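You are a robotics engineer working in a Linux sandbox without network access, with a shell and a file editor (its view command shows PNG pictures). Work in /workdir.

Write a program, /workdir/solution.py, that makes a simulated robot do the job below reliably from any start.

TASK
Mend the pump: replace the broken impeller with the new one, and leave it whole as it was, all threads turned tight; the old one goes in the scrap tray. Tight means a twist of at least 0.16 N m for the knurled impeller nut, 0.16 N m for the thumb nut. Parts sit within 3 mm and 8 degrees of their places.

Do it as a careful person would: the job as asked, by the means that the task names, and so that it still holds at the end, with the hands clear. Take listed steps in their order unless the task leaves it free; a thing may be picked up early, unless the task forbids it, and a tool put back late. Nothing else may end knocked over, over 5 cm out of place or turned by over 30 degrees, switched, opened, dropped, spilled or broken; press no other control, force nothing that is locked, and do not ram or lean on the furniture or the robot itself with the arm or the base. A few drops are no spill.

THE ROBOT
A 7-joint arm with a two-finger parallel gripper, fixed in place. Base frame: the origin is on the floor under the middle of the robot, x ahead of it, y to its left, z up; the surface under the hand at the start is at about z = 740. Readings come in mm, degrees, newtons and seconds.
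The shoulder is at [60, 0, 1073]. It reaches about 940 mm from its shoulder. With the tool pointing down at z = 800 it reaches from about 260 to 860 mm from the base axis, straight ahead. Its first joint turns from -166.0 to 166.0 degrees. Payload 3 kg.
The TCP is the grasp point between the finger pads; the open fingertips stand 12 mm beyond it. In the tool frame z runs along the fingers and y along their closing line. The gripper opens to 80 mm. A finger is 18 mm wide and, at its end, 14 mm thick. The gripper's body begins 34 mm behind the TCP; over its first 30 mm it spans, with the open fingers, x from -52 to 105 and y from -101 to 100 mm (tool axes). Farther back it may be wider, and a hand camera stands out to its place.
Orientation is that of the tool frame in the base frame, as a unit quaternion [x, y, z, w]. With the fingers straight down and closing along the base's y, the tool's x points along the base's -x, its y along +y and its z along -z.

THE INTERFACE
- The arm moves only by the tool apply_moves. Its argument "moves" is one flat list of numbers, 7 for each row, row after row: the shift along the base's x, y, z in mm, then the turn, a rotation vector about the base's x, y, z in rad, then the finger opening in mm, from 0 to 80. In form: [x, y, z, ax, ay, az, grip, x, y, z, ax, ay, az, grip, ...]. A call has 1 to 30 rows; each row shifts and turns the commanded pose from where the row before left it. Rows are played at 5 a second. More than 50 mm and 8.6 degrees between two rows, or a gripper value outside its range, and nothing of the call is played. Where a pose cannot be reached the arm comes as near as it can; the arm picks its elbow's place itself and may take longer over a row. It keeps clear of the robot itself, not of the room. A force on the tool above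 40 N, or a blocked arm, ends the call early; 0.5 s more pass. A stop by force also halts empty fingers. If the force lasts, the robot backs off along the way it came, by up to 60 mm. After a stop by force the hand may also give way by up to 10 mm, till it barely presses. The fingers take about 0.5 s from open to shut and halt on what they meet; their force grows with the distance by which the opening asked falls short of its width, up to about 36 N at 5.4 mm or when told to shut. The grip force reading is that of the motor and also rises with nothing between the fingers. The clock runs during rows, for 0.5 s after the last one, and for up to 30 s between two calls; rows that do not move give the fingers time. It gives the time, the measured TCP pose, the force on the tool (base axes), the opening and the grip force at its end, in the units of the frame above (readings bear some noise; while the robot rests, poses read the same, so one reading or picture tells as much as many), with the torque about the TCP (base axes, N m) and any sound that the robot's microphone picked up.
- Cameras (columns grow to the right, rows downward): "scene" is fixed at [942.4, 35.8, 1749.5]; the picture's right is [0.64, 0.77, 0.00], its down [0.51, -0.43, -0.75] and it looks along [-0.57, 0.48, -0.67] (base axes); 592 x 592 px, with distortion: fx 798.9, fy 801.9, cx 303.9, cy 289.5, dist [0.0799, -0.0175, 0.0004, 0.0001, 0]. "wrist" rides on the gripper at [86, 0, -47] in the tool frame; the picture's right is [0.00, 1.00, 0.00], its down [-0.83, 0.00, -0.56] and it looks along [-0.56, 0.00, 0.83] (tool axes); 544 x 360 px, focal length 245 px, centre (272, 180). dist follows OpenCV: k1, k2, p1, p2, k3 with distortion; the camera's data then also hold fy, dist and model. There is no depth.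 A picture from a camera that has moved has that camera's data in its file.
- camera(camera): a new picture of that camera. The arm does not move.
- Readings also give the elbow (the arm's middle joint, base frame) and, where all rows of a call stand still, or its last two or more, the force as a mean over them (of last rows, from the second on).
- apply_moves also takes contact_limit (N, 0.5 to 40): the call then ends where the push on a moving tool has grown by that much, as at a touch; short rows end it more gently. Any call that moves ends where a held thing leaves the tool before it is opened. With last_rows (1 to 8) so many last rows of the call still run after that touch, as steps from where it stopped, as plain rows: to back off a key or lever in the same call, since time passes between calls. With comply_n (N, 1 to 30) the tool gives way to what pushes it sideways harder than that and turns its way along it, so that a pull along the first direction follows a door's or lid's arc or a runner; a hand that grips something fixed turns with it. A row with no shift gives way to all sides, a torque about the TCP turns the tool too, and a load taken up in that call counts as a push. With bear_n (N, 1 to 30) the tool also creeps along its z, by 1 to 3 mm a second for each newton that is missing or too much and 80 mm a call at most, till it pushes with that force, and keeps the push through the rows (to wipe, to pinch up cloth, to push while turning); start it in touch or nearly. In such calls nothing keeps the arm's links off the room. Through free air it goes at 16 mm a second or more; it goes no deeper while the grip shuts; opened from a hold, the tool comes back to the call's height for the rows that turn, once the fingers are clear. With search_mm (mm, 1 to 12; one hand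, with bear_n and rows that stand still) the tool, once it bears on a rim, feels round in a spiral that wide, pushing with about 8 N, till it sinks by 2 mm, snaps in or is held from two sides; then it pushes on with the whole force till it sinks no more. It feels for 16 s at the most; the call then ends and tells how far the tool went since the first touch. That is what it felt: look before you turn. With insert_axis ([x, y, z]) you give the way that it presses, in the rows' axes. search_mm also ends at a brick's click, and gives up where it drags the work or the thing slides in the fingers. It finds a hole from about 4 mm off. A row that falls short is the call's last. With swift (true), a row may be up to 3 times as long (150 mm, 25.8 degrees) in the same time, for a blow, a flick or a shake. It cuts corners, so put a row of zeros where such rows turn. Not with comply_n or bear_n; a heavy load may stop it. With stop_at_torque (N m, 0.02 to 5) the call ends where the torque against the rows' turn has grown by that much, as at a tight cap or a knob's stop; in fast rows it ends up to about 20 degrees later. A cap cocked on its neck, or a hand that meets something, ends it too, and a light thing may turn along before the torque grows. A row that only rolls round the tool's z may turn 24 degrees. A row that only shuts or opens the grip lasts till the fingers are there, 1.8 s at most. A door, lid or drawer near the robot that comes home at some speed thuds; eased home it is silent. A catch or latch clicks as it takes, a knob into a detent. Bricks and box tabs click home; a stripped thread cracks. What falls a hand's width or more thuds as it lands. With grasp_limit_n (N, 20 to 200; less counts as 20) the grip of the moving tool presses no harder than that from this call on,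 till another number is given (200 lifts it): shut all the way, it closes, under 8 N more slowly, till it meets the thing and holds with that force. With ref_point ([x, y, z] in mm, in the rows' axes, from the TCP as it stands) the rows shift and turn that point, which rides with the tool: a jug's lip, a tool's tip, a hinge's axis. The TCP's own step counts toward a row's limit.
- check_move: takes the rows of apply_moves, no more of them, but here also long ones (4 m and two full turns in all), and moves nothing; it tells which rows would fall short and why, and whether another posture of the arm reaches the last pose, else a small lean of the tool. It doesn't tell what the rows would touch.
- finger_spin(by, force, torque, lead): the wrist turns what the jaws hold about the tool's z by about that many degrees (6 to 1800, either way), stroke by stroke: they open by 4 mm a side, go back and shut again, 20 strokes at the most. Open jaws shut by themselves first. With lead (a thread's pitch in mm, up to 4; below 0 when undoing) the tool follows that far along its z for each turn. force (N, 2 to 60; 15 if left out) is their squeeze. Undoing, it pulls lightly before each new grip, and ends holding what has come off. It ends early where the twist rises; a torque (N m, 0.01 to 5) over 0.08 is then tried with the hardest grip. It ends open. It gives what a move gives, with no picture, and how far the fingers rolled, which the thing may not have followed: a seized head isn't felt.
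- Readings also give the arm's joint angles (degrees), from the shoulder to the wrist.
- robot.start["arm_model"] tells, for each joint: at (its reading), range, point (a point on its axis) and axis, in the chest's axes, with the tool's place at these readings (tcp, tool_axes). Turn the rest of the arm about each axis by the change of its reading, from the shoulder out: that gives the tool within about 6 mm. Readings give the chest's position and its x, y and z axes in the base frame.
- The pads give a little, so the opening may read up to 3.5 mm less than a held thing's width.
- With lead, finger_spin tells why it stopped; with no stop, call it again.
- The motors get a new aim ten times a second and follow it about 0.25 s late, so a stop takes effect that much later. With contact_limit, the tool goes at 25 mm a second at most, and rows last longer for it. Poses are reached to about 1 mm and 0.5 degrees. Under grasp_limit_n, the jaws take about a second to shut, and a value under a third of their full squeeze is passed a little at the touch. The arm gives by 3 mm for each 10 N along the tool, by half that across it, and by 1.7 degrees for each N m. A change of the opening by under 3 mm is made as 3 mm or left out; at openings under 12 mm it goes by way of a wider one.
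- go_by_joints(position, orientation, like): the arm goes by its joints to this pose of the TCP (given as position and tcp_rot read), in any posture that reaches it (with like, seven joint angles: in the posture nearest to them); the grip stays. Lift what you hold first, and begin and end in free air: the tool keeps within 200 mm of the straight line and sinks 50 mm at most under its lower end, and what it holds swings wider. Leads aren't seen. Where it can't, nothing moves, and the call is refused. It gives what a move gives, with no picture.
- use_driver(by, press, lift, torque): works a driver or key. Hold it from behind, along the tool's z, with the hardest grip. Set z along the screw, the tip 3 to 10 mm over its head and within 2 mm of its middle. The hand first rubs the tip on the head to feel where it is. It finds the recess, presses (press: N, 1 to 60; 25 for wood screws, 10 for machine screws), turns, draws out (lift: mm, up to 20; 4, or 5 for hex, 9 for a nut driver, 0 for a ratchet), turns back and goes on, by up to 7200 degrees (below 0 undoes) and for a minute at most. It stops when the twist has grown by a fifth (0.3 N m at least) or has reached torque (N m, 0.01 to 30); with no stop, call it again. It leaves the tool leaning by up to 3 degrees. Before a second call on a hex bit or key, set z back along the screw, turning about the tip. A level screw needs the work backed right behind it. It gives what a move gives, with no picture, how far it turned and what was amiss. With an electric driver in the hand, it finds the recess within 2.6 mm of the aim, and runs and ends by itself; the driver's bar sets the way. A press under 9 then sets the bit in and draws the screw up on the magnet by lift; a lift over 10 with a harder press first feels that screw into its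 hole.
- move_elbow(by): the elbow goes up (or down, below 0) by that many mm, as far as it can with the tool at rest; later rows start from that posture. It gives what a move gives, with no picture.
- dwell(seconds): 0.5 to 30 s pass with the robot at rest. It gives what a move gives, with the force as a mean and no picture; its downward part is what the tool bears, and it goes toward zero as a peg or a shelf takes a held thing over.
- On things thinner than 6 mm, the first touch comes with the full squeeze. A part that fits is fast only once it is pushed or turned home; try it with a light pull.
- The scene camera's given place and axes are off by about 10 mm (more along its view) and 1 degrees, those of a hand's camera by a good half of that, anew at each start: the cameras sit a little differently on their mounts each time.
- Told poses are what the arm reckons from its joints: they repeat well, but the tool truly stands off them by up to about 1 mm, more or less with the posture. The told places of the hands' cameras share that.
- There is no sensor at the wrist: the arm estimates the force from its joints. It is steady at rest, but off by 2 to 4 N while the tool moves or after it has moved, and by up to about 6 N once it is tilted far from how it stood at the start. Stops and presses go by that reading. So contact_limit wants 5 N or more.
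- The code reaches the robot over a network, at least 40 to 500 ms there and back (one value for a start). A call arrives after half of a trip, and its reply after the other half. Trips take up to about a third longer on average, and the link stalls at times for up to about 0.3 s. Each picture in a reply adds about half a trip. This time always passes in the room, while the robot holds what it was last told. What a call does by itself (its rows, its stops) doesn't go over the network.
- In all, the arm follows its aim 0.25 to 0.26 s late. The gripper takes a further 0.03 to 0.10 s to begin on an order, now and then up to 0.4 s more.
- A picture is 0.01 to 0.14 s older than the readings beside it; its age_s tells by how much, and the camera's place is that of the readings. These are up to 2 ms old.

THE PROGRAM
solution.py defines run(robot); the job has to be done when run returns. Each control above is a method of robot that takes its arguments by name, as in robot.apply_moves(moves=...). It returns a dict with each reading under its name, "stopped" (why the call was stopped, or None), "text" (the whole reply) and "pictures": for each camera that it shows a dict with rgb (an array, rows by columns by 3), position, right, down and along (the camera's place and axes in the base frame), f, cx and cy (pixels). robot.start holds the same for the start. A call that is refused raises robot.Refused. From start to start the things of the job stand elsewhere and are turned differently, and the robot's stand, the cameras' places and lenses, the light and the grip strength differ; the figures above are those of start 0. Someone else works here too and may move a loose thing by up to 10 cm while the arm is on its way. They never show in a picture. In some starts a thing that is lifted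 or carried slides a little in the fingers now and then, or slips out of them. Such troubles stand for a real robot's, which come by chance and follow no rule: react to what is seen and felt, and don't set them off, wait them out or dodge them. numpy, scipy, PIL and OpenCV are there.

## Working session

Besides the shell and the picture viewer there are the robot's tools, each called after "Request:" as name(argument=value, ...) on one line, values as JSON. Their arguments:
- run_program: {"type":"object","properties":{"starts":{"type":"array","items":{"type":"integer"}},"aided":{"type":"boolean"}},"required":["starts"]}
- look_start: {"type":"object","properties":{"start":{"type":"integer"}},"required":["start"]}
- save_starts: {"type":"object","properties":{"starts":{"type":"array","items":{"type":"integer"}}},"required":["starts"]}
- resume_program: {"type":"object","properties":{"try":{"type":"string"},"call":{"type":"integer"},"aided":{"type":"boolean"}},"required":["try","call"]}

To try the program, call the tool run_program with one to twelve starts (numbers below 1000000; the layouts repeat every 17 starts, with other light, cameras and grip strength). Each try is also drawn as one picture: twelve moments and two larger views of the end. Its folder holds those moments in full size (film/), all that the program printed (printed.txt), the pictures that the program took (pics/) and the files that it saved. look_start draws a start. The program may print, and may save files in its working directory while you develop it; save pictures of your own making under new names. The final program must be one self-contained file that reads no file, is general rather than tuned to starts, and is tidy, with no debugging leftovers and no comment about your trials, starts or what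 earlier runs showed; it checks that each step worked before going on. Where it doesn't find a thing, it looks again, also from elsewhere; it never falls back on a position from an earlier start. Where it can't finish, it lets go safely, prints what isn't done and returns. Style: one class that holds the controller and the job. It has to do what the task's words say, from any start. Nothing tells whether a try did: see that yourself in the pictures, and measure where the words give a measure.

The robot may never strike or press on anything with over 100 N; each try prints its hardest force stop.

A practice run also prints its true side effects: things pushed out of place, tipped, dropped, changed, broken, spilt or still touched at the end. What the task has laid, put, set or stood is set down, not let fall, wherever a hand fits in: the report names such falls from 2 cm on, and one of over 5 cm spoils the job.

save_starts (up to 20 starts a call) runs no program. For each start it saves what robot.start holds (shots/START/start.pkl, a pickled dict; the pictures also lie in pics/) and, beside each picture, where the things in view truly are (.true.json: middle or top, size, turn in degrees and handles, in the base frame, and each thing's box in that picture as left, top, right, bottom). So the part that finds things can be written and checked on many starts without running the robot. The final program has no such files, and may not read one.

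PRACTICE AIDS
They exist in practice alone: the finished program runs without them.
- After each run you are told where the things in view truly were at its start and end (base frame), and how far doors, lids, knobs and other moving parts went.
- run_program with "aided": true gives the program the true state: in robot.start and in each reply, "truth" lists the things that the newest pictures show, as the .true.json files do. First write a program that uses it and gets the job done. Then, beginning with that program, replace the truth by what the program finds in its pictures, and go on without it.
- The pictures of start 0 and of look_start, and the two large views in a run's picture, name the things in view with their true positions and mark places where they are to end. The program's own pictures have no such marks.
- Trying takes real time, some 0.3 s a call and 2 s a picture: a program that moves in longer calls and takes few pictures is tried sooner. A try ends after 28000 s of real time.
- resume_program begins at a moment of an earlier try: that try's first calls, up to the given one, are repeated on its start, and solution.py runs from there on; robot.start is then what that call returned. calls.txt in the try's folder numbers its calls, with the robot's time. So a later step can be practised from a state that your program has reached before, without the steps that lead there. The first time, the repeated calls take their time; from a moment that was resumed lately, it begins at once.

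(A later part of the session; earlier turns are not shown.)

View /workdir/v/a.png

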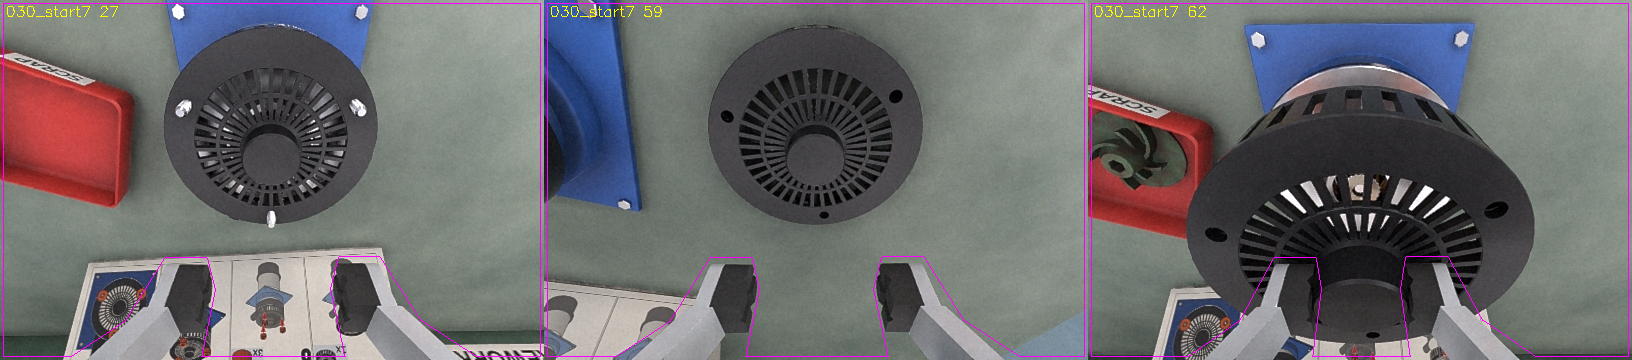

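```bash
cd /workdir && wc -l pump.py dev.py && sed -n 1,330p pump.py
```

```text
 1079 pump.py
   92 dev.py
 1171 total
"""Mends the pump: strips it, swaps the impeller and builds it up again.

Lengths are in mm and angles in degrees. A hand pose is [x, y, z, yaw, lean about x, lean about y].
The place of a part is the middle of its underside.
"""
from functools import partial
from itertools import combinations
from types import SimpleNamespace as Record

import cv2
import numpy as np
from scipy.optimize import least_squares
from scipy.spatial.transform import Rotation

UP = np.array([0.0, 0.0, 1.0])
FINGERS_DOWN = Rotation.from_quat([0, 1, 0, 0])
TABLE = 740.0
CELL = 5.0
REACH = 695.0
STROKE = (-84.0, 108.0)
TIGHT = 0.25

PUMP_RADIUS = 64.0
PUMP_TOP = 113.0
STUD_ANGLES = np.radians([90, 210, 330])
STUDS = 54.0 * np.c_[np.cos(STUD_ANGLES), np.sin(STUD_ANGLES), np.zeros(3)]
STUD_TIP = 109.5
SHAFT_TIP = 87.0
OUTLET = np.array([[28.0, 70.0, 55.0], [28.0, 78.0, 55.0], [28.0, 86.0, 55.0]])
BASE_CORNERS = np.array([[x * a, y * b, 6.0] for x in (-1, 1) for y in (-1, 1) for a, b in ((70, 55), (55, 70), (70, 70))])
TRAY_FLOOR = 4.0

# rings: the edges that a part shows, as (kind, radius, height, number of points, number of sides).
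# face: a circle (radius, height) on which its colour shows. period: the turn after which it looks the same.
# hold: the height of the TCP over its underside. level, tip: the heights of its seat and of what it slips over.
THUMB_NUT = dict(
    rings=[('rim', 12.2, 13.8, 32, 0), ('foot', 12.1, 0.4, 32, 0), ('mark', 4.95, 14.3, 24, 0), ('bore', 3.2, 14.1, 12, 0)],
    colour='orange', face=(8.5, 14), radius=12.2, height=14, period=0,
    hold=13.5, width=24, opening=36, level=98, tip=STUD_TIP, lead=1.0)
KNURLED_NUT = dict(
    rings=[('rim', 11.05, 14, 32, 0), ('foot', 11.15, 0.6, 32, 0), ('bore', 4.45, 14, 24, 0)],
    colour='grey', face=(8, 14), radius=11.1, height=14, period=0,
    hold=14.2, width=22, opening=34, level=74, tip=SHAFT_TIP, lead=1.25)
CAGE = dict(
    rings=[('rim', 64, 27.8, 96, 0), ('foot', 63.8, 0, 96, 0), ('holes', 3.6, 28.2, 16, 0), ('rim', 16.9, 42.2, 40, 0)],
    colour='dark', face=(56, 28), radius=64, height=43, period=120,
    hold=42.5, width=33, opening=48, level=70, tip=STUD_TIP, lead=0)
PLATE = dict(
    rings=[('rim', 63.85, 3.7, 96, 0), ('foot', 63.5, 0, 96, 0), ('holes', 3.57, 4, 16, 0), ('rim', 20, 19, 40, 0),
           ('mark', 16.6, 18.5, 40, 0)],
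    colour='grey', face=(56, 4), radius=64, height=19, period=120,
    hold=18.5, width=41, opening=55, level=66, tip=STUD_TIP, lead=0)
IMPELLER = dict(
    rings=[('rim', 38.6, 3, 64, 0), ('foot', 38.4, 0, 64, 0), ('rim', 11.1, 27, 32, 0), ('hole', 5.2, 27.2, 36, 6)],
    colour='brass', face=(31, 3), radius=38.6, height=27, period=60,
    hold=25.6, width=22.4, opening=36, level=47, tip=SHAFT_TIP, lead=0)
TRAY = dict(
    rings=[('rim', 62.5, 30, 64, 4), ('foot', 62.5, 0, 64, 4)],
    colour='red', face=(52, 30), radius=80, height=30, period=90, hold=30, level=0)


class PumpRepair:
    """The arm's controller, the seeing and the job."""

    def __init__(self, robot):
        self.robot = robot
        self.arm = robot.start['arm_model']
        self.chest = np.array(robot.start['chest position'], float)
        self.shoulder = self.chest + self.arm['point'][0]
        self.grip = 80.0
        self.held = None
        self.read(robot.start)
        origin, axes = self.told_camera(robot.start['pictures']['wrist'])
        to_tool = self.turn_of(self.pose).inv()
        self.lens = Record(origin=to_tool.apply(origin - self.pose[:3]), axes=to_tool.apply(axes))
        self.mount = np.zeros(6)
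        self.table = TABLE
        self.tint = np.zeros(2)
        self.pump, self.pump_yaw = None, 0.0
        span = np.arange(-600, 1200, CELL)
        self.cells = np.dstack(np.meshgrid(span, span))
        self.free = np.zeros(self.cells.shape[:2], bool)
        self.wall = None
        self.nuts = [self.new_part(f'thumb nut {k + 1}', THUMB_NUT) for k in range(3)]
        self.cage = self.new_part('strainer cage', CAGE)
        self.plate = self.new_part('suction plate', PLATE)
        self.knurled = self.new_part('impeller nut', KNURLED_NUT)
        self.old = self.new_part('broken impeller', dict(IMPELLER, colour='dark'))
        self.new = self.new_part('new impeller', IMPELLER)
        self.tray = self.new_part('scrap tray', TRAY)
        self.things = [*self.nuts, self.cage, self.plate, self.knurled, self.old, self.new, self.tray]

    def new_part(self, name, kind):
        return Record(name=name, model=self.outline(kind['rings']), place=None, yaw=0.0, spot=None,
                      seat=None, seat_yaw=0.0, rise=0.0, untouched=True, **kind)

    # ---- Geometry

    @staticmethod
    def about_z(angle):
        return Rotation.from_euler('z', angle, degrees=True)

    @staticmethod
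    def nearest(angle, to, period=360.0):
        return angle + period * np.round((to - angle) / period)

    @staticmethod
    def apart(a, b):
        return np.linalg.norm(np.asarray(a)[..., :2] - np.asarray(b)[..., :2], axis=-1)

    @staticmethod
    def circle(radius, z, count=12):
        angle = np.arange(count) * 2 * np.pi / count
        return np.c_[radius * np.cos(angle), radius * np.sin(angle), np.full(count, z)]

    @staticmethod
    def raised(pose, by):
        return pose + [0, 0, by, 0, 0, 0]

    def bearing(self, place):
        return np.degrees(np.arctan2(place[..., 1] - self.shoulder[1], place[..., 0] - self.shoulder[0]))

    def turn_of(self, pose):
        return Rotation.from_rotvec(np.radians([pose[4], pose[5], 0])) * self.about_z(pose[3]) * FINGERS_DOWN

    def hand(self, place, yaw, pitch=0.0, roll=0.0, back=0.0):
        """The pose at a place, or so far back from it that the camera comes nearer over it."""
        heading = self.about_z(yaw)
        return np.r_[place + heading.apply([back, 0, 0]), yaw, heading.apply([roll, pitch, 0])[:2]]

    def stretch(self, pose):
        """The distance from the shoulder to the wrist."""
        along = self.turn_of(pose).apply(UP)
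        arm = pose[:3] - 207 * along - self.shoulder
        return np.hypot(arm @ along, np.linalg.norm(np.cross(arm, along)) - 88)

    def within_reach(self, pose):
        inward = -self.about_z(self.bearing(pose)).apply([5, 0, 0])
        for _ in range(80):
            if self.stretch(pose) < REACH:
                break
            pose = pose + [*inward, 0, 0, 0]
        return pose

    # ---- The arm

    def read(self, reply, aim=None):
        """Takes in the readings, and keeps track of the commanded pose."""
        self.reply = reply
        self.force = np.array(reply['force'], float)
        self.width = reply['gripper_width']
        place, rot = np.array(reply['position'], float), Rotation.from_quat(reply['tcp_rot'])
        fingers = rot.apply(UP)
        axis = np.cross(-UP, fingers)
        lean = axis / max(np.linalg.norm(axis), 1e-9) * np.arctan2(np.linalg.norm(axis), -fingers[2])
        yaw = np.degrees((Rotation.from_rotvec(-lean) * rot * FINGERS_DOWN.inv()).as_rotvec()[2])
        self.pose = np.r_[place, self.nearest(yaw, self.bearing(place) - reply['joint angles'][6]), np.degrees(lean[:2])]
        self.short = any('out of reach' in key for key in reply)
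        if aim is None or reply.get('stopped') or self.short:
            self.aim = self.pose.copy()
        else:
            self.aim = aim + (0.3 if np.linalg.norm(self.force) < 4 else 0) * (self.pose - aim)
        if self.held and self.width < self.held.width - 8:
            part, self.held = self.held, None
            part.place = np.array([*place[:2], self.table])
            raise RuntimeError(f'the {part.name} slipped out of the fingers')

    def play(self, poses, grip=None, **options):
        """Plays one row for each pose; tells whether all of them ran."""
        self.grip = self.grip if grip is None else grip
        rows, last = [], self.aim
        for pose in poses:
            rows += [*(pose - last)[:3], *(self.turn_of(pose) * self.turn_of(last).inv()).as_rotvec(), self.grip]
            last = pose
        reply = self.robot.apply_moves(moves=[float(value) for value in rows], **options)
        self.read(reply, None if 'bear_n' in options else last)
        return not reply['stopped'] and not self.short

    def path(self, start, goal, step=40.0, turn=8.0):
        change = goal - start
        count = np.ceil(max(1, np.linalg.norm(change[:3]) / step, np.linalg.norm(change[3:]) / turn - 1e-3))
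        return [start + change * (k + 1) / count for k in range(int(count))]

    def glide(self, goal, step=40.0, **options):
        poses = self.path(self.aim, goal, step)
        while len(poses) > 30:
            if not self.play(poses[:30], **options):
                return False
            poses = self.path(self.aim, goal, step)
        return self.play(poses, **options)

    def move(self, goal, step=40.0):
        if not self.glide(goal, step):
            raise RuntimeError('the hand was held up on its way')

    def settle(self, goal):
        """Moves to a pose and works off what the joints' friction leaves."""
        self.move(goal, 15)
        for _ in range(4):
            error = goal - self.pose
            if np.abs(error[:2]).max() < 0.35 and abs(error[2]) < 0.6 and np.abs(error[3:]).max() < 0.35:
                break
            self.play([self.aim + 0.7 * np.clip(error, -3, 3)])

    def lower(self, z, limit=6.0, step=1.5):
        """Goes down to a height, or till the hand feels something; tells whether it got there."""
        return self.glide(self.raised(self.aim, z - self.aim[2]), step, contact_limit=limit)

    def jaws(self, opening):
        if opening:
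            self.held = None
        self.play([self.aim], opening)

    def safe_height(self):
        """The height at which the fingers and their load clear the pump."""
        depth = 12.0
        if self.held:
            depth = self.held.offset[2] + self.held.radius * np.sin(np.radians(abs(self.held.pitch))) + 3
        return self.table + PUMP_TOP + 15 + depth

    def rise(self):
        if self.aim[2] < self.safe_height() - 2:
            self.move(self.raised(self.aim, self.safe_height() - self.aim[2]), 25)

    def travel(self, goal):
        """Goes up, across and down."""
        if np.abs(goal - self.aim)[[0, 1, 3, 4, 5]].max() > 3:
            self.rise()
            self.move(self.raised(goal, max(0, self.safe_height() - goal[2])))
        if np.abs(goal - self.aim).max() > 1:
            self.move(goal)

    def raise_elbow(self):
        """Brings an elbow that has drifted sideways back over the line to the hand."""
        sideways = self.about_z(self.bearing(self.pose)).apply([0, 1, 0])
        if abs((self.reply['elbow'] - self.shoulder) @ sideways) > 70:
            self.read(self.robot.move_elbow(by=60))

    def by_joints(self, angles):
        place, rot = np.array(self.arm['tcp'], float), Rotation.from_matrix(np.array(self.arm['tool_axes']).T)
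        for point, axis, at, angle in reversed(list(zip(self.arm['point'], self.arm['axis'], self.arm['at'], angles))):
            turn = Rotation.from_rotvec(np.array(axis) / np.linalg.norm(axis) * np.radians(angle - at))
            place, rot = turn.apply(place - point) + point, turn * rot
        try:
            self.read(self.robot.go_by_joints(position=(place + self.chest).tolist(), orientation=rot.as_quat().tolist(),
                                              like=[float(angle) for angle in angles]))
        except self.robot.Refused:
            return False
        return True

    def take_posture(self, bearing):
        """Brings the elbow up, by way of an upright arm where the robot's own mast is in the way."""
        ready = np.array([bearing, 0, 0, 110, 0, 70, 0.0])
        if self.by_joints(ready):
            return
        now = np.array(self.reply['joint angles'], float)
        for goal in (now + [40, 0, 0, 0, 0, 0, 0], [now[0] + 40, -20, now[2], 20, 0, 20, now[6]],
                     [bearing - 20, -20, 0, 20, 0, 20, 48], ready):
            start = np.array(self.reply['joint angles'], float)
            count = int(np.ceil(np.abs(goal - start).max() / 45))
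            arrived = [self.by_joints(start + (goal - start) * (k + 1) / count) for k in range(count)]
        if not all(arrived[-1:]):
            raise RuntimeError('the arm found no way to its working posture')

    # ---- Pictures

    @staticmethod
    def told_camera(picture):
        return np.array(picture['position'], float), np.array([picture['right'], picture['down'], picture['along']], float)

    def view_of(self, picture):
        rgb = np.asarray(picture['rgb'], np.uint8)
        hue, saturation, value = cv2.split(cv2.cvtColor(cv2.GaussianBlur(rgb, (0, 0), 0.8).astype(np.float32) / 255,
                                                        cv2.COLOR_RGB2HSV))
        soft = cv2.GaussianBlur(np.log(rgb.astype(np.float32) + 5), (0, 0), 1.5)
        view = Record(told=self.told_camera(picture), focal=np.array([picture['f'], picture.get('fy', picture['f'])]),
                      middle=np.array([picture['cx'], picture['cy']]), hue=(hue + 180) % 360 - 180, saturation=saturation,
                      value=value, chroma=soft[..., 1:2] - soft[..., ::2],
                      log=cv2.GaussianBlur(np.log(rgb.astype(np.float32) + 20), (0, 0), 0.8))
        view.origin, view.axes = view.told
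        return view

    def look(self):
        """A picture from the hand, with the hand's pose and a mask of what the fingers leave in sight."""
        view = self.view_of(self.robot.camera(camera='wrist')['pictures']['wrist'])
        self.remount(view, self.mount)
        view.rot = Rotation.from_matrix(view.told[1].T @ self.lens.axes)
        view.tcp = view.told[0] - view.rot.apply(self.lens.origin)
        view.sight = np.zeros_like(view.value)
        view.sight[3:-3, 3:-3] = 1
        for side in (-1, 1):
            for piece in (((12.5, 0, 15), (-12, 0, 19)), ((-10, 0, 19), (-34, 6, 45))):
                corners = np.array([[x, side * (self.width / 2 + y), z] for z, *ys in piece for y in ys for x in (-10, 10)])
                pixels = self.project(view, view.tcp + view.rot.apply(corners))
                cv2.fillConvexPoly(view.sight, cv2.convexHull(np.round(pixels).astype(np.int32)), 0)
        return view

    @staticmethod
    def remount(view, mount):
        """Corrects the told camera by a shift and a turn (in 0.01 rad) in its own axes."""
        origin, axes = view.told
        view.origin = origin + mount[:3] @ axes
        view.axes = Rotation.from_rotvec(mount[3:] / 100).as_matrix() @ axes

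    @staticmethod
    def project(view, points):
        local = (points - view.origin) @ view.axes.T
        return local[..., :2] / np.maximum(local[..., 2:], 1e-2) * view.focal + view.middle

    @staticmethod
    def on_plane(view, pixels, z):
        ray = (pixels - view.middle) / view.focal @ view.axes[:2] + view.axes[2]
        return view.origin + ray * (z - view.origin[2]) / np.minimum(ray[..., 2:], -1e-3)

    @staticmethod
    def sample(image, pixels):
        flat = np.clip(pixels, -9, 9999).reshape(-1, 2).astype(np.float32)
        grid = np.resize(flat, (len(flat) // 1024 + 1, 1024, 2))
        values = cv2.remap(np.asarray(image, np.float32), grid, None, cv2.INTER_LINEAR, borderMode=cv2.BORDER_REPLICATE)
        return values.reshape(-1, *image.shape[2:])[:len(flat)].reshape((*pixels.shape[:-1], *image.shape[2:]))

    def mask(self, view, colour):
        hues = {'red': (-15, 9), 'orange': (11, 28), 'brass': (27, 62)}
        if colour in hues:
            return (view.hue > hues[colour][0]) & (view.hue < hues[colour][1]) & (view.saturation > 0.33)
        bare = np.linalg.norm(view.chroma - self.tint, axis=-1) < 0.055
        usual = np.median(view.value[bare]) if bare.any() else 0.5
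        if colour == 'dark':
            return view.value < 0.8 * usual
        if colour == 'grey':
```

```bash
cd /workdir && sed -n 330,680p pump.py
```

```text
        if colour == 'grey':
            return (view.saturation < 0.33) & (~bare | (view.value > 1.2 * usual))
        return bare & (view.value > 0.45 * usual)

    # ---- Edge models

    @staticmethod
    def outline(rings):
        """Rows of: point, outward normal, the side it is seen from, whether it bounds a wall, dark inside, keyed."""
        rows = []
        for kind, radius, z, count, sides in rings:
            angle = (np.arange(count) + 0.5) * 2 * np.pi / count
            facing = np.round(angle * sides / (2 * np.pi)) * 2 * np.pi / sides if sides else angle
            ring = (radius / np.cos(angle - facing))[:, None] * np.c_[np.cos(angle), np.sin(angle), 0 * angle] + z * UP
            flags = [-1 if kind == 'foot' else 1, kind in ('rim', 'foot'), kind in ('bore', 'hole', 'holes'),
                     kind == 'holes' or sides > 0]
            for centre in STUDS if kind == 'holes' else [0]:
                rows.append(np.c_[ring + centre, np.cos(facing), np.sin(facing), 0 * angle, np.tile(flags, (count, 1))])
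        return np.vstack(rows)

    def edges(self, view, model, place, rot):
        """Where a model's edge points lie in a picture, their normals there, and which of them are in sight."""
        turn = rot.as_matrix()
        points = np.asarray(place)[..., None, :] + model[:, :3] @ turn.T
        outward = model[:, 3:6] @ turn.T
        pixels = self.project(view, points)
        along = self.project(view, points + 0.1 * np.cross(turn[:, 2], outward)) - pixels
        sight = view.origin - points
        above = sight @ turn[:, 2]
        normal = along[..., ::-1] * [-1, 1] * np.sign(above)[..., None] / (np.linalg.norm(along, axis=-1)[..., None] + 1e-9)
        slant = 0.1 * np.linalg.norm(sight, axis=-1)
        seen = (above * model[:, 6] > slant) | ((model[:, 7] > 0) & ((sight * outward).sum(-1) > slant))
        return pixels, normal, seen & (self.sample(view.sight, pixels) > 0.9)

    @staticmethod
    def contrast(step, dark):
        return np.where(dark > 0, step.mean(-1), np.sqrt((step ** 2).mean(-1)))

    def match(self, view, model, places, rot):
        """How well the picture's edges agree with the model at each of many places."""
        scores = []
        for chunk in np.array_split(places, len(places) // 1000 + 1):
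            pixels, normal, seen = self.edges(view, model, chunk, rot)
            across, along = (self.sample(view.log, pixels + way) - self.sample(view.log, pixels - way)
                             for way in (1.3 * normal, 1.3 * normal[..., ::-1] * [-1, 1]))
            strength = np.maximum(self.contrast(across, model[:, 8]) - np.sqrt((along ** 2).mean(-1)), 0)
            scores.append((strength / (strength + 0.08) * seen).sum(-1) / np.maximum(seen.sum(-1), 0.4 * len(model)))
        return np.concatenate(scores)

    def fit(self, view, model, pose_of, spread):
        """Fits the parameters of pose_of to the picture's edges; gives them and the share of edges that were found."""
        spread = np.asarray(spread, float)
        x, index = np.zeros(len(spread)), np.arange(len(model))

        def miss(x):
            place, rot = pose_of(x)
            return ((self.project(view, place + rot.apply(model[:, :3])) - found) * normal).sum(1)

        for reach in (4, 2.5, 1.5, 1.5):
            pixels, normal, seen = self.edges(view, model, *pose_of(x))
            offsets = np.arange(-reach - 0.75, reach + 0.76, 0.25)
            profile = np.exp(self.sample(view.log, pixels[:, None] + offsets[:, None] * normal[:, None]))
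            step = (profile[:, 4:] - profile[:, :-4]) / profile.mean((1, 2))[:, None, None]
            strength, offsets = self.contrast(step, model[:, 8:9]), offsets[3:-3]
            peak = (strength[:, 1:-1] >= strength[:, :-2]) & (strength[:, 1:-1] >= strength[:, 2:])
            best = np.argmax(peak * strength[:, 1:-1] * np.exp(-0.5 * (offsets / reach) ** 2), 1)
            a, b, c = (strength[index, best + k] for k in range(3))
            shift = offsets[best] + 0.25 * np.clip(0.5 * (a - c) / np.minimum(a - 2 * b + c, -1e-6), -1, 1)
            weight = seen * peak[index, best] * np.clip(b / 0.08, 0, 1) * (b > 0.02)
            found = pixels + shift[:, None] * normal
            for _ in range(3):
                error = miss(x)
                slope = np.array([miss(x + 0.01 * unit) - error for unit in np.eye(len(x))]).T / 0.01
                trust = slope.T * weight / (1 + (error / (0.35 * reach)) ** 2) ** 2
                x = x - np.linalg.solve(trust @ slope + np.diag(spread ** -2), trust @ error + x / spread ** 2)
        return x, (weight * (np.abs(miss(x)) < 0.9)).sum() / max(seen.sum(), 0.4 * len(model))

    def refine(self, view, part, place, yaw, spread):
        """Fits an upright part from a place near its own; gives place, yaw and quality."""
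        x, quality = self.fit(view, part.model, lambda x: (place + x[:3], self.about_z(yaw + x[3])), [*spread, 1e-2])
        place = place + x[:3]
        if part.period:
            keyed = part.model[part.model[:, 9] > 0]
            yaws = yaw + np.arange(-part.period / 2, part.period / 2, 1.0)
            yaw = max(yaws, key=lambda turn: self.match(view, keyed, place[None], self.about_z(turn))[0])
            x, quality = self.fit(view, part.model, lambda x: (place + x[:3], self.about_z(yaw + x[3])), [*spread, 3])
            place, yaw = place + x[:3], yaw + x[3]
        return place, yaw, quality

    def search(self, view, part, around, radius, allowed=None):
        """The best fit of an upright part on the level of a place, within a radius of it."""
        step = 1.5 * (view.origin[2] - around[2]) / view.focal[0]
        span = np.arange(-radius, radius + step, step)
        places = around + np.stack(np.meshgrid(span, span, [0]), -1).reshape(-1, 3)
        places = places[self.apart(places, around) <= radius]
        if allowed:
            places = places[allowed(places)]
        shown = self.sample(self.mask(view, part.colour) * view.sight, self.project(view, places[:, None] + self.circle(*part.face)))
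        share = shown.mean(1)
        places = places[share >= max(0.5, share.max(initial=0) - 0.25)]
        best = around, part.yaw, 0.0
        if len(places):
            yaws = part.yaw + (np.arange(-44, 45, 4) if part is self.tray else np.zeros(1))
            scores = np.array([self.match(view, part.model[::2], places, self.about_z(yaw)) for yaw in yaws])
            for _ in range(3):
                turn, index = np.unravel_index(scores.argmax(), scores.shape)
                if scores[turn, index] > 0:
                    best = max(best, self.refine(view, part, places[index], yaws[turn], [3, 3, 0.1]), key=lambda fit: fit[2])
                    scores[:, self.apart(places, places[index]) < 4 * step] = 0
        return best

    # ---- The pump and the table

    def nut_triangle(self, view, distortion=None):
        """The pump's middle and yaw from three orange blobs that lie as its thumb nuts do, or None."""
        _, _, stats, centres = cv2.connectedComponentsWithStats(self.mask(view, 'orange').astype(np.uint8))
        pixels = centres[1:][stats[1:, cv2.CC_STAT_AREA] > 25]
        if len(pixels) < 3:
            return None
        if distortion is not None:
            matrix = np.array([[view.focal[0], 0, view.middle[0]], [0, view.focal[1], view.middle[1]], [0, 0, 1]])
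            pixels = cv2.undistortPoints(pixels[:, None], matrix, np.array(distortion, float), P=matrix)[:, 0]
        points = self.on_plane(view, pixels, self.table + PUMP_TOP - 6)
        trios = points[list(combinations(range(len(points)), 3))]
        errors = np.abs(self.apart(trios, np.roll(trios, 1, 1)) - self.apart(STUDS[0], STUDS[1])).max(1)
        middles = trios.mean(1)
        cage = self.sample(view.value, self.project(view, middles[:, None] + self.circle(35, -8))).mean(1)
        errors[(cage > 0.75 * np.median(view.value)) | (self.apart(middles, self.shoulder) > 900)] = np.inf
        if errors.min() > 14:
            return None
        corners, middle = trios[errors.argmin()], middles[errors.argmin()]
        spokes = (corners - middle) @ [1, 1j, 0]
        return np.array([*middle[:2], self.table]), np.degrees(np.angle((spokes ** 3).sum())) / 3 - 90

    def overview(self, place, side, height=290.0):
        self.travel(self.within_reach(self.hand(np.array([*place[:2], self.table + height]), self.bearing(place) + side)))
        return self.look()

    def spot_pump(self):
        """Finds the pump roughly: in the room's picture, else by looking over the table from the hand."""
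        picture = self.robot.camera(camera='scene')['pictures']['scene']
        seen = self.nut_triangle(self.view_of(picture), picture.get('dist'))
        self.take_posture(min(self.bearing(seen[0] if seen else self.pose), 100))
        sweep = [self.shoulder + self.about_z(bearing).apply([560, 0, 0]) for bearing in (90, 60, 30, 0, -30, -60)]
        for place in ([seen[0]] if seen else []) + sweep:
            seen = self.nut_triangle(self.overview(place, 0, 330))
            if seen:
                self.pump, self.pump_yaw = seen
                return
        raise RuntimeError('the pump is not in sight')

    def calibrate(self, views, radius):
        """Solves for the pump's pose and the hand camera's true mounting, from the thumb nuts seen from all sides."""
        nut = self.nuts[0]
        top = nut.height * UP

        def seats(x):
            return self.pump + x[6:9] + nut.level * UP + self.about_z(self.pump_yaw + x[9]).apply(STUDS)

        def errors(x):
            for view in views:
                self.remount(view, x[:6])
            tops = seats(x) + top
            return np.r_[np.ravel([self.project(view, tops[k]) - pixel for view, k, pixel in sightings]), x[:3] / 20, x[3:6] / 4]

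        x, sightings = np.r_[self.mount, np.zeros(4)], []
        for view in views:
            self.remount(view, self.mount)
            for k, seat in enumerate(seats(x)):
                place, _, quality = self.refine(view, nut, self.search(view, nut, seat, radius)[0], 0, [3, 3, 3])
                if quality > 0.5:
                    sightings.append((view, k, self.project(view, place + top)))
        if len(sightings) < 1.5 * len(views):
            raise RuntimeError('the thumb nuts are not seen well enough')
        x = least_squares(errors, x, loss='soft_l1', f_scale=0.5).x
        if np.median(np.abs(errors(x))) > 0.7:
            raise RuntimeError('the views of the pump disagree')
        self.mount, self.pump, self.pump_yaw = x[:6], self.pump + x[6:9], self.pump_yaw + x[9]
        self.table = self.pump[2]

    def seen_at(self, views, layer, points):
        """The values of one layer of the pictures at those of the points that are in sight."""
        pixels = [self.project(view, points) for view in views]
        return np.concatenate([self.sample(getattr(view, layer), at)[self.sample(view.sight, at) > 0.9]
                               for view, at in zip(views, pixels)])

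    def chart(self, view):
        """Enters what a picture shows of the bare table in the map."""
        pixels = self.project(view, np.dstack([self.cells, np.full(self.free.shape, self.table)]))
        slope = self.apart(self.cells, view.origin) / (view.origin[2] - self.table)
        seen = (self.sample(view.sight, pixels) > 0.9) & (slope < 2.2)
        bare = seen & (self.sample(self.mask(view, 'table'), pixels) > 0.5)
        self.free = np.where(seen & (slope < 0.6), bare, self.free | bare)

    def on_map(self, layer, points):
        return self.sample(layer, (points[..., :2] - self.cells[0, 0]) / CELL)

    @staticmethod
    def room_in(area):
        return CELL * cv2.distanceTransform(area.astype(np.uint8), cv2.DIST_L2, 5)

    def chart_walls(self):
        """Takes every wide area behind the table's front that isn't bare table for something tall."""
        behind = np.any([self.on_map(self.free, self.cells * share) > 0.9 for share in np.arange(0.4, 1, 0.03)], 0)
        tall = self.room_in(self.room_in(behind & ~self.free) < 90) < 95
        self.wall = self.room_in(~tall) - self.room_in(tall)

    def survey(self):
        """Measures the pump, maps the table, finds the new impeller and the tray, and plans where the parts will lie."""
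        self.spot_pump()
        high = [self.overview(self.pump, side) for side in (-90, 0, 90, 180)]
        self.calibrate(high, 40)
        near = []
        for height, side, roll in ((175, 144, 0), (175, 48, 0), (190, 20, 20), (190, 20, -20), (175, -48, 0)):
            self.move(self.within_reach(self.hand(self.pump + height * UP, self.bearing(self.pump) + side, roll=roll)))
            near.append(self.look())
        for radius in (20, 4):
            self.calibrate(high + near, radius)
        self.pump_yaw = min(self.pump_yaw + np.array([0, 120, -120]), key=lambda yaw: np.mean(
            self.seen_at(high, 'chroma', self.pump + self.about_z(yaw).apply(BASE_CORNERS))[:, 1]))
        self.tint = np.median(self.seen_at(high, 'chroma', self.pump + self.circle(150, 0, 90)), 0)
        for view in high:
            self.chart(view)
        self.chart_walls()
        for part, middle in zip(self.things[:-1], [*self.about_z(self.pump_yaw).apply(STUDS), *np.zeros((5, 3))]):
            part.seat = self.pump + middle + part.level * UP
            part.seat_yaw = part.yaw = self.pump_yaw
            part.place = None if part is self.new else part.seat
        for thing in (self.new, self.tray):
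            if not any(self.sight(view, thing, self.pump, 480) for view in high):
                thing.place = self.pump
                self.locate(thing)
        for part in (self.cage, self.plate, *self.nuts, self.knurled):
            self.choose_spot(part)

    def choose_spot(self, part):
        """Picks a place for a part: roomy, handy, and clear of the robot's mast."""
        room = self.room_in(cv2.medianBlur(self.free.astype(np.uint8), 3))
        for other in self.things:
            for place in (other.place, other.spot):
                if other is not part and place is not None:
                    room = np.minimum(room, self.apart(self.cells, place) - other.radius)
        room -= part.radius
        way, reach, bearing = self.apart(self.cells, self.pump), self.apart(self.cells, self.shoulder), self.bearing(self.cells)
        cost = way + sum(weight * np.maximum(excess, 0) for weight, excess in (
            (6, 45 - room), (3, 200 - way), (2, 170 - self.wall), (8, bearing - 108), (2, reach - 690), (2, 440 - reach)))
        cost[(room < 15) | (way < 150) | (reach < 370) | (reach > 750) | (bearing > 118)] = np.inf
        if not np.isfinite(cost.min()):
            raise RuntimeError(f'there is no room for the {part.name}')
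        part.spot = np.array([*self.cells[np.unravel_index(cost.argmin(), cost.shape)], self.table])

    def check_spot(self, part):
        """Looks whether the place meant for a part is still bare, and picks another if it isn't."""
        for _ in range(4):
            self.travel(self.within_reach(self.hand(part.spot + 200 * UP, self.bearing(part.spot), back=10)))
            self.chart(self.look())
            if self.free[self.apart(self.cells, part.spot) < part.radius + 10].mean() > 0.97:
                return
            self.choose_spot(part)

    # ---- Finding things

    def sight(self, view, thing, around, radius):
        """Looks in a picture for a thing that stands on the table, and notes its place."""
        def allowed(places):
            clear = (self.apart(places, self.pump) > PUMP_RADIUS + thing.radius) & (self.on_map(self.wall, places) > 0)
            for other in self.things:
                if other is not thing and other.place is not None and other.colour == thing.colour:
                    clear &= self.apart(places, other.place) > other.radius
            return clear

        place, yaw, quality = self.search(view, thing, np.array([*around[:2], self.table]), radius, allowed)
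        if quality > 0.55:
            thing.place, thing.yaw = place, yaw
        return quality > 0.55

    def locate(self, thing):
        """Looks for a thing round its last place, from several sides and then from higher up."""
        last = thing.place
        for height, radius in ((200, 150), (320, 450)):
            for side in (0, 90, 180, -90):
                if self.sight(self.overview(last, side, height), thing, last, radius):
                    return
        raise RuntimeError(f'the {thing.name} is not in sight')

    def viewpoint(self, part, pose):
        """A pose over a grip from which the part is seen nearly from above."""
        pose = self.raised(pose, 75)
        back = pose + [*self.about_z(pose[3]).apply([min(45, 78 - part.radius), 0, 0]), 0, 0, 0]
        return self.within_reach(back if self.clearance(back, part) > 10 else pose)

    def seat_hand(self, part):
        """The hand's yaw at a seat: for keyed parts, with the camera between two studs."""
        bearing = self.bearing(part.seat)
        return self.nearest(self.pump_yaw + 90, bearing + 20, 120) if part.period else bearing + 12

    def on_seat(self, part):
        """Looks whether a part sits on its studs or shaft, and notes how far it stands over its seat."""
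        pose = self.hand(part.seat + part.hold * UP, self.seat_hand(part))
        self.travel(self.viewpoint(part, pose) if part.period else self.raised(pose, 75))
        view = self.look()
        places = part.seat + np.arange(0 if part.untouched else -2, 0.1 if part.untouched else 25, 0.5)[:, None] * UP
        start = places[self.match(view, part.model, places, self.about_z(part.seat_yaw)).argmax()]
        place, yaw, quality = self.refine(view, part, start, part.seat_yaw, [1, 1, 0.3] if part.untouched else [0.3, 0.3, 2])
        shown = self.sample(self.mask(view, part.colour), self.project(view, place + self.circle(*part.face))).mean()
        seen = quality > 0.55 and shown > 0.4 and self.apart(place, part.seat) < 2
        if seen and part.untouched and part is not self.old:
            part.seat, part.seat_yaw = np.array([*place[:2], part.seat[2]]), yaw
        if seen:
            part.place, part.yaw, part.rise = place, yaw, 0.0 if part.untouched else place[2] - part.seat[2]
        return seen or part.untouched

    # ---- Gripping and carrying

    def clearance(self, pose, part):
        """The least gap between the hand at a pose and everything but the part that it handles."""
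        body = [[x, y, z] for x in (-52, -13, 26, 65, 105) for y in np.linspace(-101, 101, 9) for z in (-34, -110)]
        fingers = [[x, side * (part.opening / 2 + y), z] for x in (-9, 9) for side in (-1, 1) for y, z in ((14, 12), (28, -25))]
        points = pose[:3] + self.turn_of(pose).apply(body + fingers)
        posts = [(self.pump, PUMP_RADIUS, PUMP_TOP)]
        posts += [(self.pump + point, 15, 62) for point in self.about_z(self.pump_yaw).apply(OUTLET)]
        posts += [(other.place, other.radius, other.height) for other in self.things
                  if other is not part and other.place is not None and not (other is self.tray and part is self.old)]
        gaps = [np.maximum(self.apart(points, place) - radius, points[:, 2] - self.table - top).min() for place, radius, top in posts]
        heights = points[:, 2] - self.table
        return min(*gaps, heights[:len(body)].min(), (self.on_map(self.wall, points) + 0.45 * heights).min())

    def best_hand(self, part, pose_of, yaws, pitches):
        """Of the poses for these yaws and pitches, the one that is in reach, clear, upright and least turned."""
        def merit(choice):
            pose = pose_of(*choice)
            side = choice[0] - self.bearing(pose)
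            if not -112 < side < 200:
                return -np.inf
            return (min(self.clearance(pose, part), 20) - 3 * max(0, self.stretch(pose) - REACH)
                    - 0.6 * abs(choice[1] - pitches[0]) - 0.01 * abs(side - 12))

        return max(((yaw, pitch) for yaw in yaws for pitch in pitches), key=merit)

    def any_yaw(self, place):
        return self.bearing(place) + np.arange(-105, 196, 15)

    def plan_grip(self, part):
        """Yaw, pitch and pose for gripping a loose part: if it can be, so that the part goes straight onto the pump."""
        def pose_of(yaw, pitch):
            return self.hand(part.place + (part.hold + 0.14 * abs(pitch)) * UP, yaw, pitch)

        if part.period:
            fitting = part.yaw + self.seat_hand(part) - part.seat_yaw
            for yaws in (fitting + np.arange(-2, 3) * 360, fitting + np.arange(-12, 13) * 60):
                yaw, _ = self.best_hand(part, pose_of, yaws, [0])
```

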